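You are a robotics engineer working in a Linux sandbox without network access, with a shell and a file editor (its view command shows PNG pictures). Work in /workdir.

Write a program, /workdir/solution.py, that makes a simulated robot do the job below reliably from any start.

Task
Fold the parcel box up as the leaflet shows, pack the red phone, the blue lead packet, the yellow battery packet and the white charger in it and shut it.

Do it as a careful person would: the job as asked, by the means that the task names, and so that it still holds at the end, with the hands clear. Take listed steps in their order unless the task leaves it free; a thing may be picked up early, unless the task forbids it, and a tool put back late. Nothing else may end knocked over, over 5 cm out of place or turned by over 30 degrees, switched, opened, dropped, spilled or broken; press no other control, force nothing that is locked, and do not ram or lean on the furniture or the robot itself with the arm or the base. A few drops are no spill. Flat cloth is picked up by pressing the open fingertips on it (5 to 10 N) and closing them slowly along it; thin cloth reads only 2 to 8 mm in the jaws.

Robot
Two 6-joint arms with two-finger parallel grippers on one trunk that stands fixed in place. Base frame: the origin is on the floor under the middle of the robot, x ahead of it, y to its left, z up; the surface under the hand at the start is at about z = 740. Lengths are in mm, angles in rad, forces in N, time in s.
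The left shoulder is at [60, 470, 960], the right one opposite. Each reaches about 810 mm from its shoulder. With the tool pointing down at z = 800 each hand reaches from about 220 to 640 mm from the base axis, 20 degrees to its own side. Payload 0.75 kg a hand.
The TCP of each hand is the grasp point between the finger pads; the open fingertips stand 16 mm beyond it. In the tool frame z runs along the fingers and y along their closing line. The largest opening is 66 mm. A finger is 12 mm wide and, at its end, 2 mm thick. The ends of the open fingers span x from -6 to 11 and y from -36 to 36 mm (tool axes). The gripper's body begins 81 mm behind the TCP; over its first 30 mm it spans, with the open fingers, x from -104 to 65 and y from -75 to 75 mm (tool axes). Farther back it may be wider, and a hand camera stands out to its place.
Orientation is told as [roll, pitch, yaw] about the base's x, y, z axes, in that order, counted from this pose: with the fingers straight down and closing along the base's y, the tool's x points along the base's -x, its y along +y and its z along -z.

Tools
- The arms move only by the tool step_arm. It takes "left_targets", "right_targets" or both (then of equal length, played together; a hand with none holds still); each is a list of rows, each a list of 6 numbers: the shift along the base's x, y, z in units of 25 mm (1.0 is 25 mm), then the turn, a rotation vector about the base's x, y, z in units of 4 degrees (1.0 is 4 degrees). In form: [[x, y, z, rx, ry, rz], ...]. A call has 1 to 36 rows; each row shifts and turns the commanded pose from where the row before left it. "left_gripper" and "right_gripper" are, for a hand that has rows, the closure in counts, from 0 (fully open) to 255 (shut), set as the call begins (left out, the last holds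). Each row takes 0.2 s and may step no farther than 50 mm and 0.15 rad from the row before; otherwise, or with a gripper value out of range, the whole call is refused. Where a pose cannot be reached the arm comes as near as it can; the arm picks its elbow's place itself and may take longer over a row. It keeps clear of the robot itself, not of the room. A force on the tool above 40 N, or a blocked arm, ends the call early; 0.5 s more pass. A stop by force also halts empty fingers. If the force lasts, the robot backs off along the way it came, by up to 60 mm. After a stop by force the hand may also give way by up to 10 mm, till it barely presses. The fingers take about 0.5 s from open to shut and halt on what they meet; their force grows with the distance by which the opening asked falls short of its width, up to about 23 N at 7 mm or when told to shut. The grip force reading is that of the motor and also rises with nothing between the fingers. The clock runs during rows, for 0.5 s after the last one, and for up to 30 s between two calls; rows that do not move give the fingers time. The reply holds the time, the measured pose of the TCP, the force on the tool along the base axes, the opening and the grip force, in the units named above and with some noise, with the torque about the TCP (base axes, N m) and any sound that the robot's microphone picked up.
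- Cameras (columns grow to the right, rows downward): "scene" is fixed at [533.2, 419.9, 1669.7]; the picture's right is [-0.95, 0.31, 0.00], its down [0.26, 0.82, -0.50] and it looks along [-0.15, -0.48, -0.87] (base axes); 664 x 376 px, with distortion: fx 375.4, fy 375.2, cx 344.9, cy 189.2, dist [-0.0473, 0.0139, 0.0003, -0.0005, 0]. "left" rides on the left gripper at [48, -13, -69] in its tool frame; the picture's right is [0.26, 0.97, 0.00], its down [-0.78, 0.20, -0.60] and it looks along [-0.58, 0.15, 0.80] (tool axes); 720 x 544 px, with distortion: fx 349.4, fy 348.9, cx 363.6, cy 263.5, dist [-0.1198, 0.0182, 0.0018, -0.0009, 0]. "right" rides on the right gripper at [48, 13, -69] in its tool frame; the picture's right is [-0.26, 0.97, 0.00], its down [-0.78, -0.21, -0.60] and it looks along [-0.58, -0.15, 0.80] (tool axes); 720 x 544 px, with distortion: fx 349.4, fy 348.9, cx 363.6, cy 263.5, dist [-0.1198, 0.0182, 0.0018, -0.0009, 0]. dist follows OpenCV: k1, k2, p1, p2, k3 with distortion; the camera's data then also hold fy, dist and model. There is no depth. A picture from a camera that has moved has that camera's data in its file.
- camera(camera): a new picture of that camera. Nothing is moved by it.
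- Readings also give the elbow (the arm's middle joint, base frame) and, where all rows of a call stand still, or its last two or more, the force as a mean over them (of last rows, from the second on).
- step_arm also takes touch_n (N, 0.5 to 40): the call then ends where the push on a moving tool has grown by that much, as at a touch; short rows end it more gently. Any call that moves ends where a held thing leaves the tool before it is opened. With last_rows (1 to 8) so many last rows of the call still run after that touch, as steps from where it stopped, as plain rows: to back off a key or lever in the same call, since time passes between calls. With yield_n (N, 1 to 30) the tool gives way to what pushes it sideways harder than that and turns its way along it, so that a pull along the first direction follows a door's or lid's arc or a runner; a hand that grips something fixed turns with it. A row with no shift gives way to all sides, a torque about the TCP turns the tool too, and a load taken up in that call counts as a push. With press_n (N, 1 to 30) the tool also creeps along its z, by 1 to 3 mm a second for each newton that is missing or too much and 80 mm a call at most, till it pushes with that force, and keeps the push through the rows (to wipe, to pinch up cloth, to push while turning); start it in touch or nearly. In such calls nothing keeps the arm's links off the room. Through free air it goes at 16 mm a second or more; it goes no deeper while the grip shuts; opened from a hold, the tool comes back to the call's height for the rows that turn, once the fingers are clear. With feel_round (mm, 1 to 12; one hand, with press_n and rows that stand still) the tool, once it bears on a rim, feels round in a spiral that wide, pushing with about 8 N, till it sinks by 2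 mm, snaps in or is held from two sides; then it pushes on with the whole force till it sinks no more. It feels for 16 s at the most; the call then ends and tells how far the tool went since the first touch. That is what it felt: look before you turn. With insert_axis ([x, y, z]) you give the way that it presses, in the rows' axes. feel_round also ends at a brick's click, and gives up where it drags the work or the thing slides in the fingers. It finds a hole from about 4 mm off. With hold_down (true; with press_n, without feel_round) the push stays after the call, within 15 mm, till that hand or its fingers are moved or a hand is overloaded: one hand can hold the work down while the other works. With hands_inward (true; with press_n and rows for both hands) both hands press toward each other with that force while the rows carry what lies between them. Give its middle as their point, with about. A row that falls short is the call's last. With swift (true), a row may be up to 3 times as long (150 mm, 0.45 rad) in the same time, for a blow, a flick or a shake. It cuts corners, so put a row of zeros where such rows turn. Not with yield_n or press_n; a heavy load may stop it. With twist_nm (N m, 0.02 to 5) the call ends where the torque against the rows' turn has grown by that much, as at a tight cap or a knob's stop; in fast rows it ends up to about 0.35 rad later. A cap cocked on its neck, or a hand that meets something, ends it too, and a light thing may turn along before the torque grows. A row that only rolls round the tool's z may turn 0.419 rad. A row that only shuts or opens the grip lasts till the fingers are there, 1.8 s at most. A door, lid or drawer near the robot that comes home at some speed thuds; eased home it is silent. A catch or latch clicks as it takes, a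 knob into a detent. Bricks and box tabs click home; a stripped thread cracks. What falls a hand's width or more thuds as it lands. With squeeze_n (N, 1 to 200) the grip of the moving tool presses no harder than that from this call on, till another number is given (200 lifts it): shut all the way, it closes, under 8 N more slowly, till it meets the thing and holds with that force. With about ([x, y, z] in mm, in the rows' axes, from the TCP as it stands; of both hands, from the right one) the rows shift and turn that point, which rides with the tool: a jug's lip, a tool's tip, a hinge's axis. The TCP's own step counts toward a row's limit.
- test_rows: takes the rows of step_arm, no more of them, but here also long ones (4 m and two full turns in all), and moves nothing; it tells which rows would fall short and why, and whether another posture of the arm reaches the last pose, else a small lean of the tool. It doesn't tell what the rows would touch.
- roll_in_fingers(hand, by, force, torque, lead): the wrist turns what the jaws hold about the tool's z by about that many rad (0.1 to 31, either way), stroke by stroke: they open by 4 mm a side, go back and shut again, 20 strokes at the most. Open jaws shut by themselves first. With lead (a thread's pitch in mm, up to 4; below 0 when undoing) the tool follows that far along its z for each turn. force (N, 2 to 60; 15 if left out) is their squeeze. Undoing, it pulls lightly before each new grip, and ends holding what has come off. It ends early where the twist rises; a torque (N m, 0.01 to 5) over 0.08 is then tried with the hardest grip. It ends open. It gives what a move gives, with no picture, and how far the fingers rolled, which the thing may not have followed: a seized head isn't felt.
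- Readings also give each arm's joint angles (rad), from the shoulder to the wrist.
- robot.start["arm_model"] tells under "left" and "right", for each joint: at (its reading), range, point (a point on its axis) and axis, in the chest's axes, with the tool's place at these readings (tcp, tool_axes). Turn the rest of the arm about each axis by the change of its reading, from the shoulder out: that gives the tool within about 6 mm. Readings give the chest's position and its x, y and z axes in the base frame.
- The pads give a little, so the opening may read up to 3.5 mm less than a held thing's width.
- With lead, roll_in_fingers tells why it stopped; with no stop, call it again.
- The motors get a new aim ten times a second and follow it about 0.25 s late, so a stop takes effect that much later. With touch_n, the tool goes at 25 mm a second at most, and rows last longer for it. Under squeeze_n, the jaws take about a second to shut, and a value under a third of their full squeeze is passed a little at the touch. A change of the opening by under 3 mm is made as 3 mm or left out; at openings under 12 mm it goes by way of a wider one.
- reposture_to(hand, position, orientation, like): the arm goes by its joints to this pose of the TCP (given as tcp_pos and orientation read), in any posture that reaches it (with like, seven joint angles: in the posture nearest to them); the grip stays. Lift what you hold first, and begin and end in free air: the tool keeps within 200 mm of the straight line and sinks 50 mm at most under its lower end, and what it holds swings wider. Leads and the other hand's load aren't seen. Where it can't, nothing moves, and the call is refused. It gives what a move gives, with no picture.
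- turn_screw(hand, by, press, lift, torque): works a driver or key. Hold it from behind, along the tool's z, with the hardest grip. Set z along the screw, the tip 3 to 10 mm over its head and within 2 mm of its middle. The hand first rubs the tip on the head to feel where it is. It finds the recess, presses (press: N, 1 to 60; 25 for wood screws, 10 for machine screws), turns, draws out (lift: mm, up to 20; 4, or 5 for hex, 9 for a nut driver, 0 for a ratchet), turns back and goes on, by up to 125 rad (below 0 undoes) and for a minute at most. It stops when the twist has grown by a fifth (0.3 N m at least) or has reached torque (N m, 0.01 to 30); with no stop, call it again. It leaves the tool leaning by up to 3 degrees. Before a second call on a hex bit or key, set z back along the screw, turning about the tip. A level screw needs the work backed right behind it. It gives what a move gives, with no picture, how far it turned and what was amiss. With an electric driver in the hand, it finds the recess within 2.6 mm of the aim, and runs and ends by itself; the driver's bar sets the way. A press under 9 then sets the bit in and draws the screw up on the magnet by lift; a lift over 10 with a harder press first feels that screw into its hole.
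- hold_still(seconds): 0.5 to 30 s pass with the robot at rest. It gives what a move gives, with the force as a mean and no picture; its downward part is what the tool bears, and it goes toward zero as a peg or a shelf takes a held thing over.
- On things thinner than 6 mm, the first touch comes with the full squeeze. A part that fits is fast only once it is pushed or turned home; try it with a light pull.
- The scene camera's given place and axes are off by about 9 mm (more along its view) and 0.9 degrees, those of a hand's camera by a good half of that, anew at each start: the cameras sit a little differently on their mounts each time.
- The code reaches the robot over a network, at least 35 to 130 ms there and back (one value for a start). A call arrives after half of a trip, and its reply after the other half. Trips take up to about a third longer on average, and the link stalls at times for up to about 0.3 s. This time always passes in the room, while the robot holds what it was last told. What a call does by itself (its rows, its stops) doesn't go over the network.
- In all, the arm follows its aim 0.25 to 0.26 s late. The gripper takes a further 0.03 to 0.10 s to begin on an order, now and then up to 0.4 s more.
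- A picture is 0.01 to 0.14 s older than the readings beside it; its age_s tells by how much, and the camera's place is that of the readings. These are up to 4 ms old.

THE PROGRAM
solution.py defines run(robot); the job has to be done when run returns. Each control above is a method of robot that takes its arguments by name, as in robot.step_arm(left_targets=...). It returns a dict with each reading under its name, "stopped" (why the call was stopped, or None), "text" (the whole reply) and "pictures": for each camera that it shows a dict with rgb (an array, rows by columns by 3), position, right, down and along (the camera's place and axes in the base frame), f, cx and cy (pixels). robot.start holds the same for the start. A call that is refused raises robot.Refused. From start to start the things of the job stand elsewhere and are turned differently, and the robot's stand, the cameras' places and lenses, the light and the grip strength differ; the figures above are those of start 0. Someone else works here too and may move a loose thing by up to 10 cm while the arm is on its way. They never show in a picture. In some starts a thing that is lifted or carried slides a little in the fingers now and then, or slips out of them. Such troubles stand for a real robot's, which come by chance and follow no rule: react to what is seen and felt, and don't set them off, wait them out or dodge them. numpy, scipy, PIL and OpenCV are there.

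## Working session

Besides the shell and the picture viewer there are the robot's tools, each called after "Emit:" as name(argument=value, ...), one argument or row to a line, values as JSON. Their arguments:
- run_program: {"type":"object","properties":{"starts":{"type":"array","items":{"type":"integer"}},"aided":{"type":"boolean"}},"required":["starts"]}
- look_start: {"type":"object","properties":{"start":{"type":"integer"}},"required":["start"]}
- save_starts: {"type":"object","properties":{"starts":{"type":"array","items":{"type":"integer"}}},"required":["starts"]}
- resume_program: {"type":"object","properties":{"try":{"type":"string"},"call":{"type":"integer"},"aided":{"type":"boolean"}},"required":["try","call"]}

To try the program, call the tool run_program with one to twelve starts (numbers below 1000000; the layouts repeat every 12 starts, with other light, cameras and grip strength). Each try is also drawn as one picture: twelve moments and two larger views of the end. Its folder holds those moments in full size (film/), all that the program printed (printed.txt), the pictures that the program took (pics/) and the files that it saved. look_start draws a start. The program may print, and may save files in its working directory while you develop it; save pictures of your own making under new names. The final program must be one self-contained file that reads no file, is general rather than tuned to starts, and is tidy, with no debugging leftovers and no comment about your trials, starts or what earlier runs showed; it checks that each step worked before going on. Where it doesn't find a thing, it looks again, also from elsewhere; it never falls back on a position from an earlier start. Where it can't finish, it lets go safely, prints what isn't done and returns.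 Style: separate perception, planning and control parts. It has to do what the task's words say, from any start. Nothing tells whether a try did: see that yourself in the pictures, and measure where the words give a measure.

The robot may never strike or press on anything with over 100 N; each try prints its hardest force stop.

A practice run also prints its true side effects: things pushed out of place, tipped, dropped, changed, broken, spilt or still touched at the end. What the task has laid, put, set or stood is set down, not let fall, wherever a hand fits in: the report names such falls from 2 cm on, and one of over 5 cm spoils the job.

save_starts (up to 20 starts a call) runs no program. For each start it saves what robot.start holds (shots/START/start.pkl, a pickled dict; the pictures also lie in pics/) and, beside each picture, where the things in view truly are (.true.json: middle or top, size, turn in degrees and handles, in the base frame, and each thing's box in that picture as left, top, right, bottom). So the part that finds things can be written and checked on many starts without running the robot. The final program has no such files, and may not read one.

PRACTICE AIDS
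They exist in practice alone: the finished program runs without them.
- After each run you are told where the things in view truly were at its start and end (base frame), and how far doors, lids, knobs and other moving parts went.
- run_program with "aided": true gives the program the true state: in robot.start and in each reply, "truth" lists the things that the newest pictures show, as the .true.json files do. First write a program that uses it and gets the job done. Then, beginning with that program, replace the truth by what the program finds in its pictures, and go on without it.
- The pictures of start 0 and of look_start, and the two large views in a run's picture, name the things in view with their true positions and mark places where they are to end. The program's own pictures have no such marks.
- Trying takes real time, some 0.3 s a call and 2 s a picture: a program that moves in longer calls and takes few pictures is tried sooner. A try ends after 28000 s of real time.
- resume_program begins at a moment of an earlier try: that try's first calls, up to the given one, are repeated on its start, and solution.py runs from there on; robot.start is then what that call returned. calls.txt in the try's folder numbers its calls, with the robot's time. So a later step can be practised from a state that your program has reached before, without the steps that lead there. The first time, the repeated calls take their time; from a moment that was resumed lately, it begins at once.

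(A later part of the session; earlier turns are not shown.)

```bash
cd /workdir && for d in runs/088_* runs/089_*; do echo "$(basename $d): $(cmp -s $d/solution.py solution.py && echo samefile) | $(tr '\n' ' ' < $d/printed.txt)"; done; ls runs/089_start137/film
```

```text
088_start117: samefile | The box is packed and shut. 
088_start119: samefile | The box is packed and shut. 
088_start120: samefile | The box is packed and shut. 
088_start121: samefile | Trying again: the fingers missed the white charger. Trying again: the white charger has been moved. The box is packed and shut. 
088_start122: samefile | The box is packed and shut. 
088_start123: samefile | The box is packed and shut. 
088_start124: samefile | The box is packed and shut. 
088_start125: samefile | The box is packed and shut. 
088_start126: samefile | Trying again: the fingers missed the yellow battery packet. Trying again: the yellow battery packet has been moved. The box is packed and shut. 
088_start127: samefile | Trying again: the fingers missed the red phone. Trying again: the red phone has been moved. The box is packed and shut. 
088_start128: samefile | Trying again: stopped in row 2 (left hand): the force on the tool passed its limit at 40 N. The box is packed and shut. 
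088_start129: samefile | Trying again: the fingers missed the yellow battery packet. Trying again: the yellow battery packet has been moved. The box is packed and shut. 
089_start130: samefile | The box is packed and shut. 
089_start131: samefile | Trying again: the fingers missed the red phone. Trying again: the red phone has been moved. The box is packed and shut. 
089_start132: samefile | The box is packed and shut. 
089_start133: samefile | The box is packed and shut. 
089_start134: samefile | Trying again: the fingers missed the white charger. Trying again: the white charger has been moved. The box is packed and shut. 
089_start135: samefile | The box is packed and shut. 
089_start136: samefile | The box is packed and shut. 
089_start137: samefile | Trying again: stopped in row 6 (left hand): the held thing left the tool. The box is packed and shut. 
089_start138: samefile | The box is packed and shut. 
089_start139: samefile | The box is packed and shut. 
089_start140: samefile | Trying again: the fingers missed the red phone. Trying again: the red phone has been moved. The box is packed and shut. 
089_start141: samefile | The box is packed and shut. 
00_0s.png
01_60s.png
02_85s.png
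03_131s.png
04_188s.png
05_269s.png
06_338s.png
07_484s.png
08_670s.png
09_878s.png
10_980s.png
11_1126s.png
```

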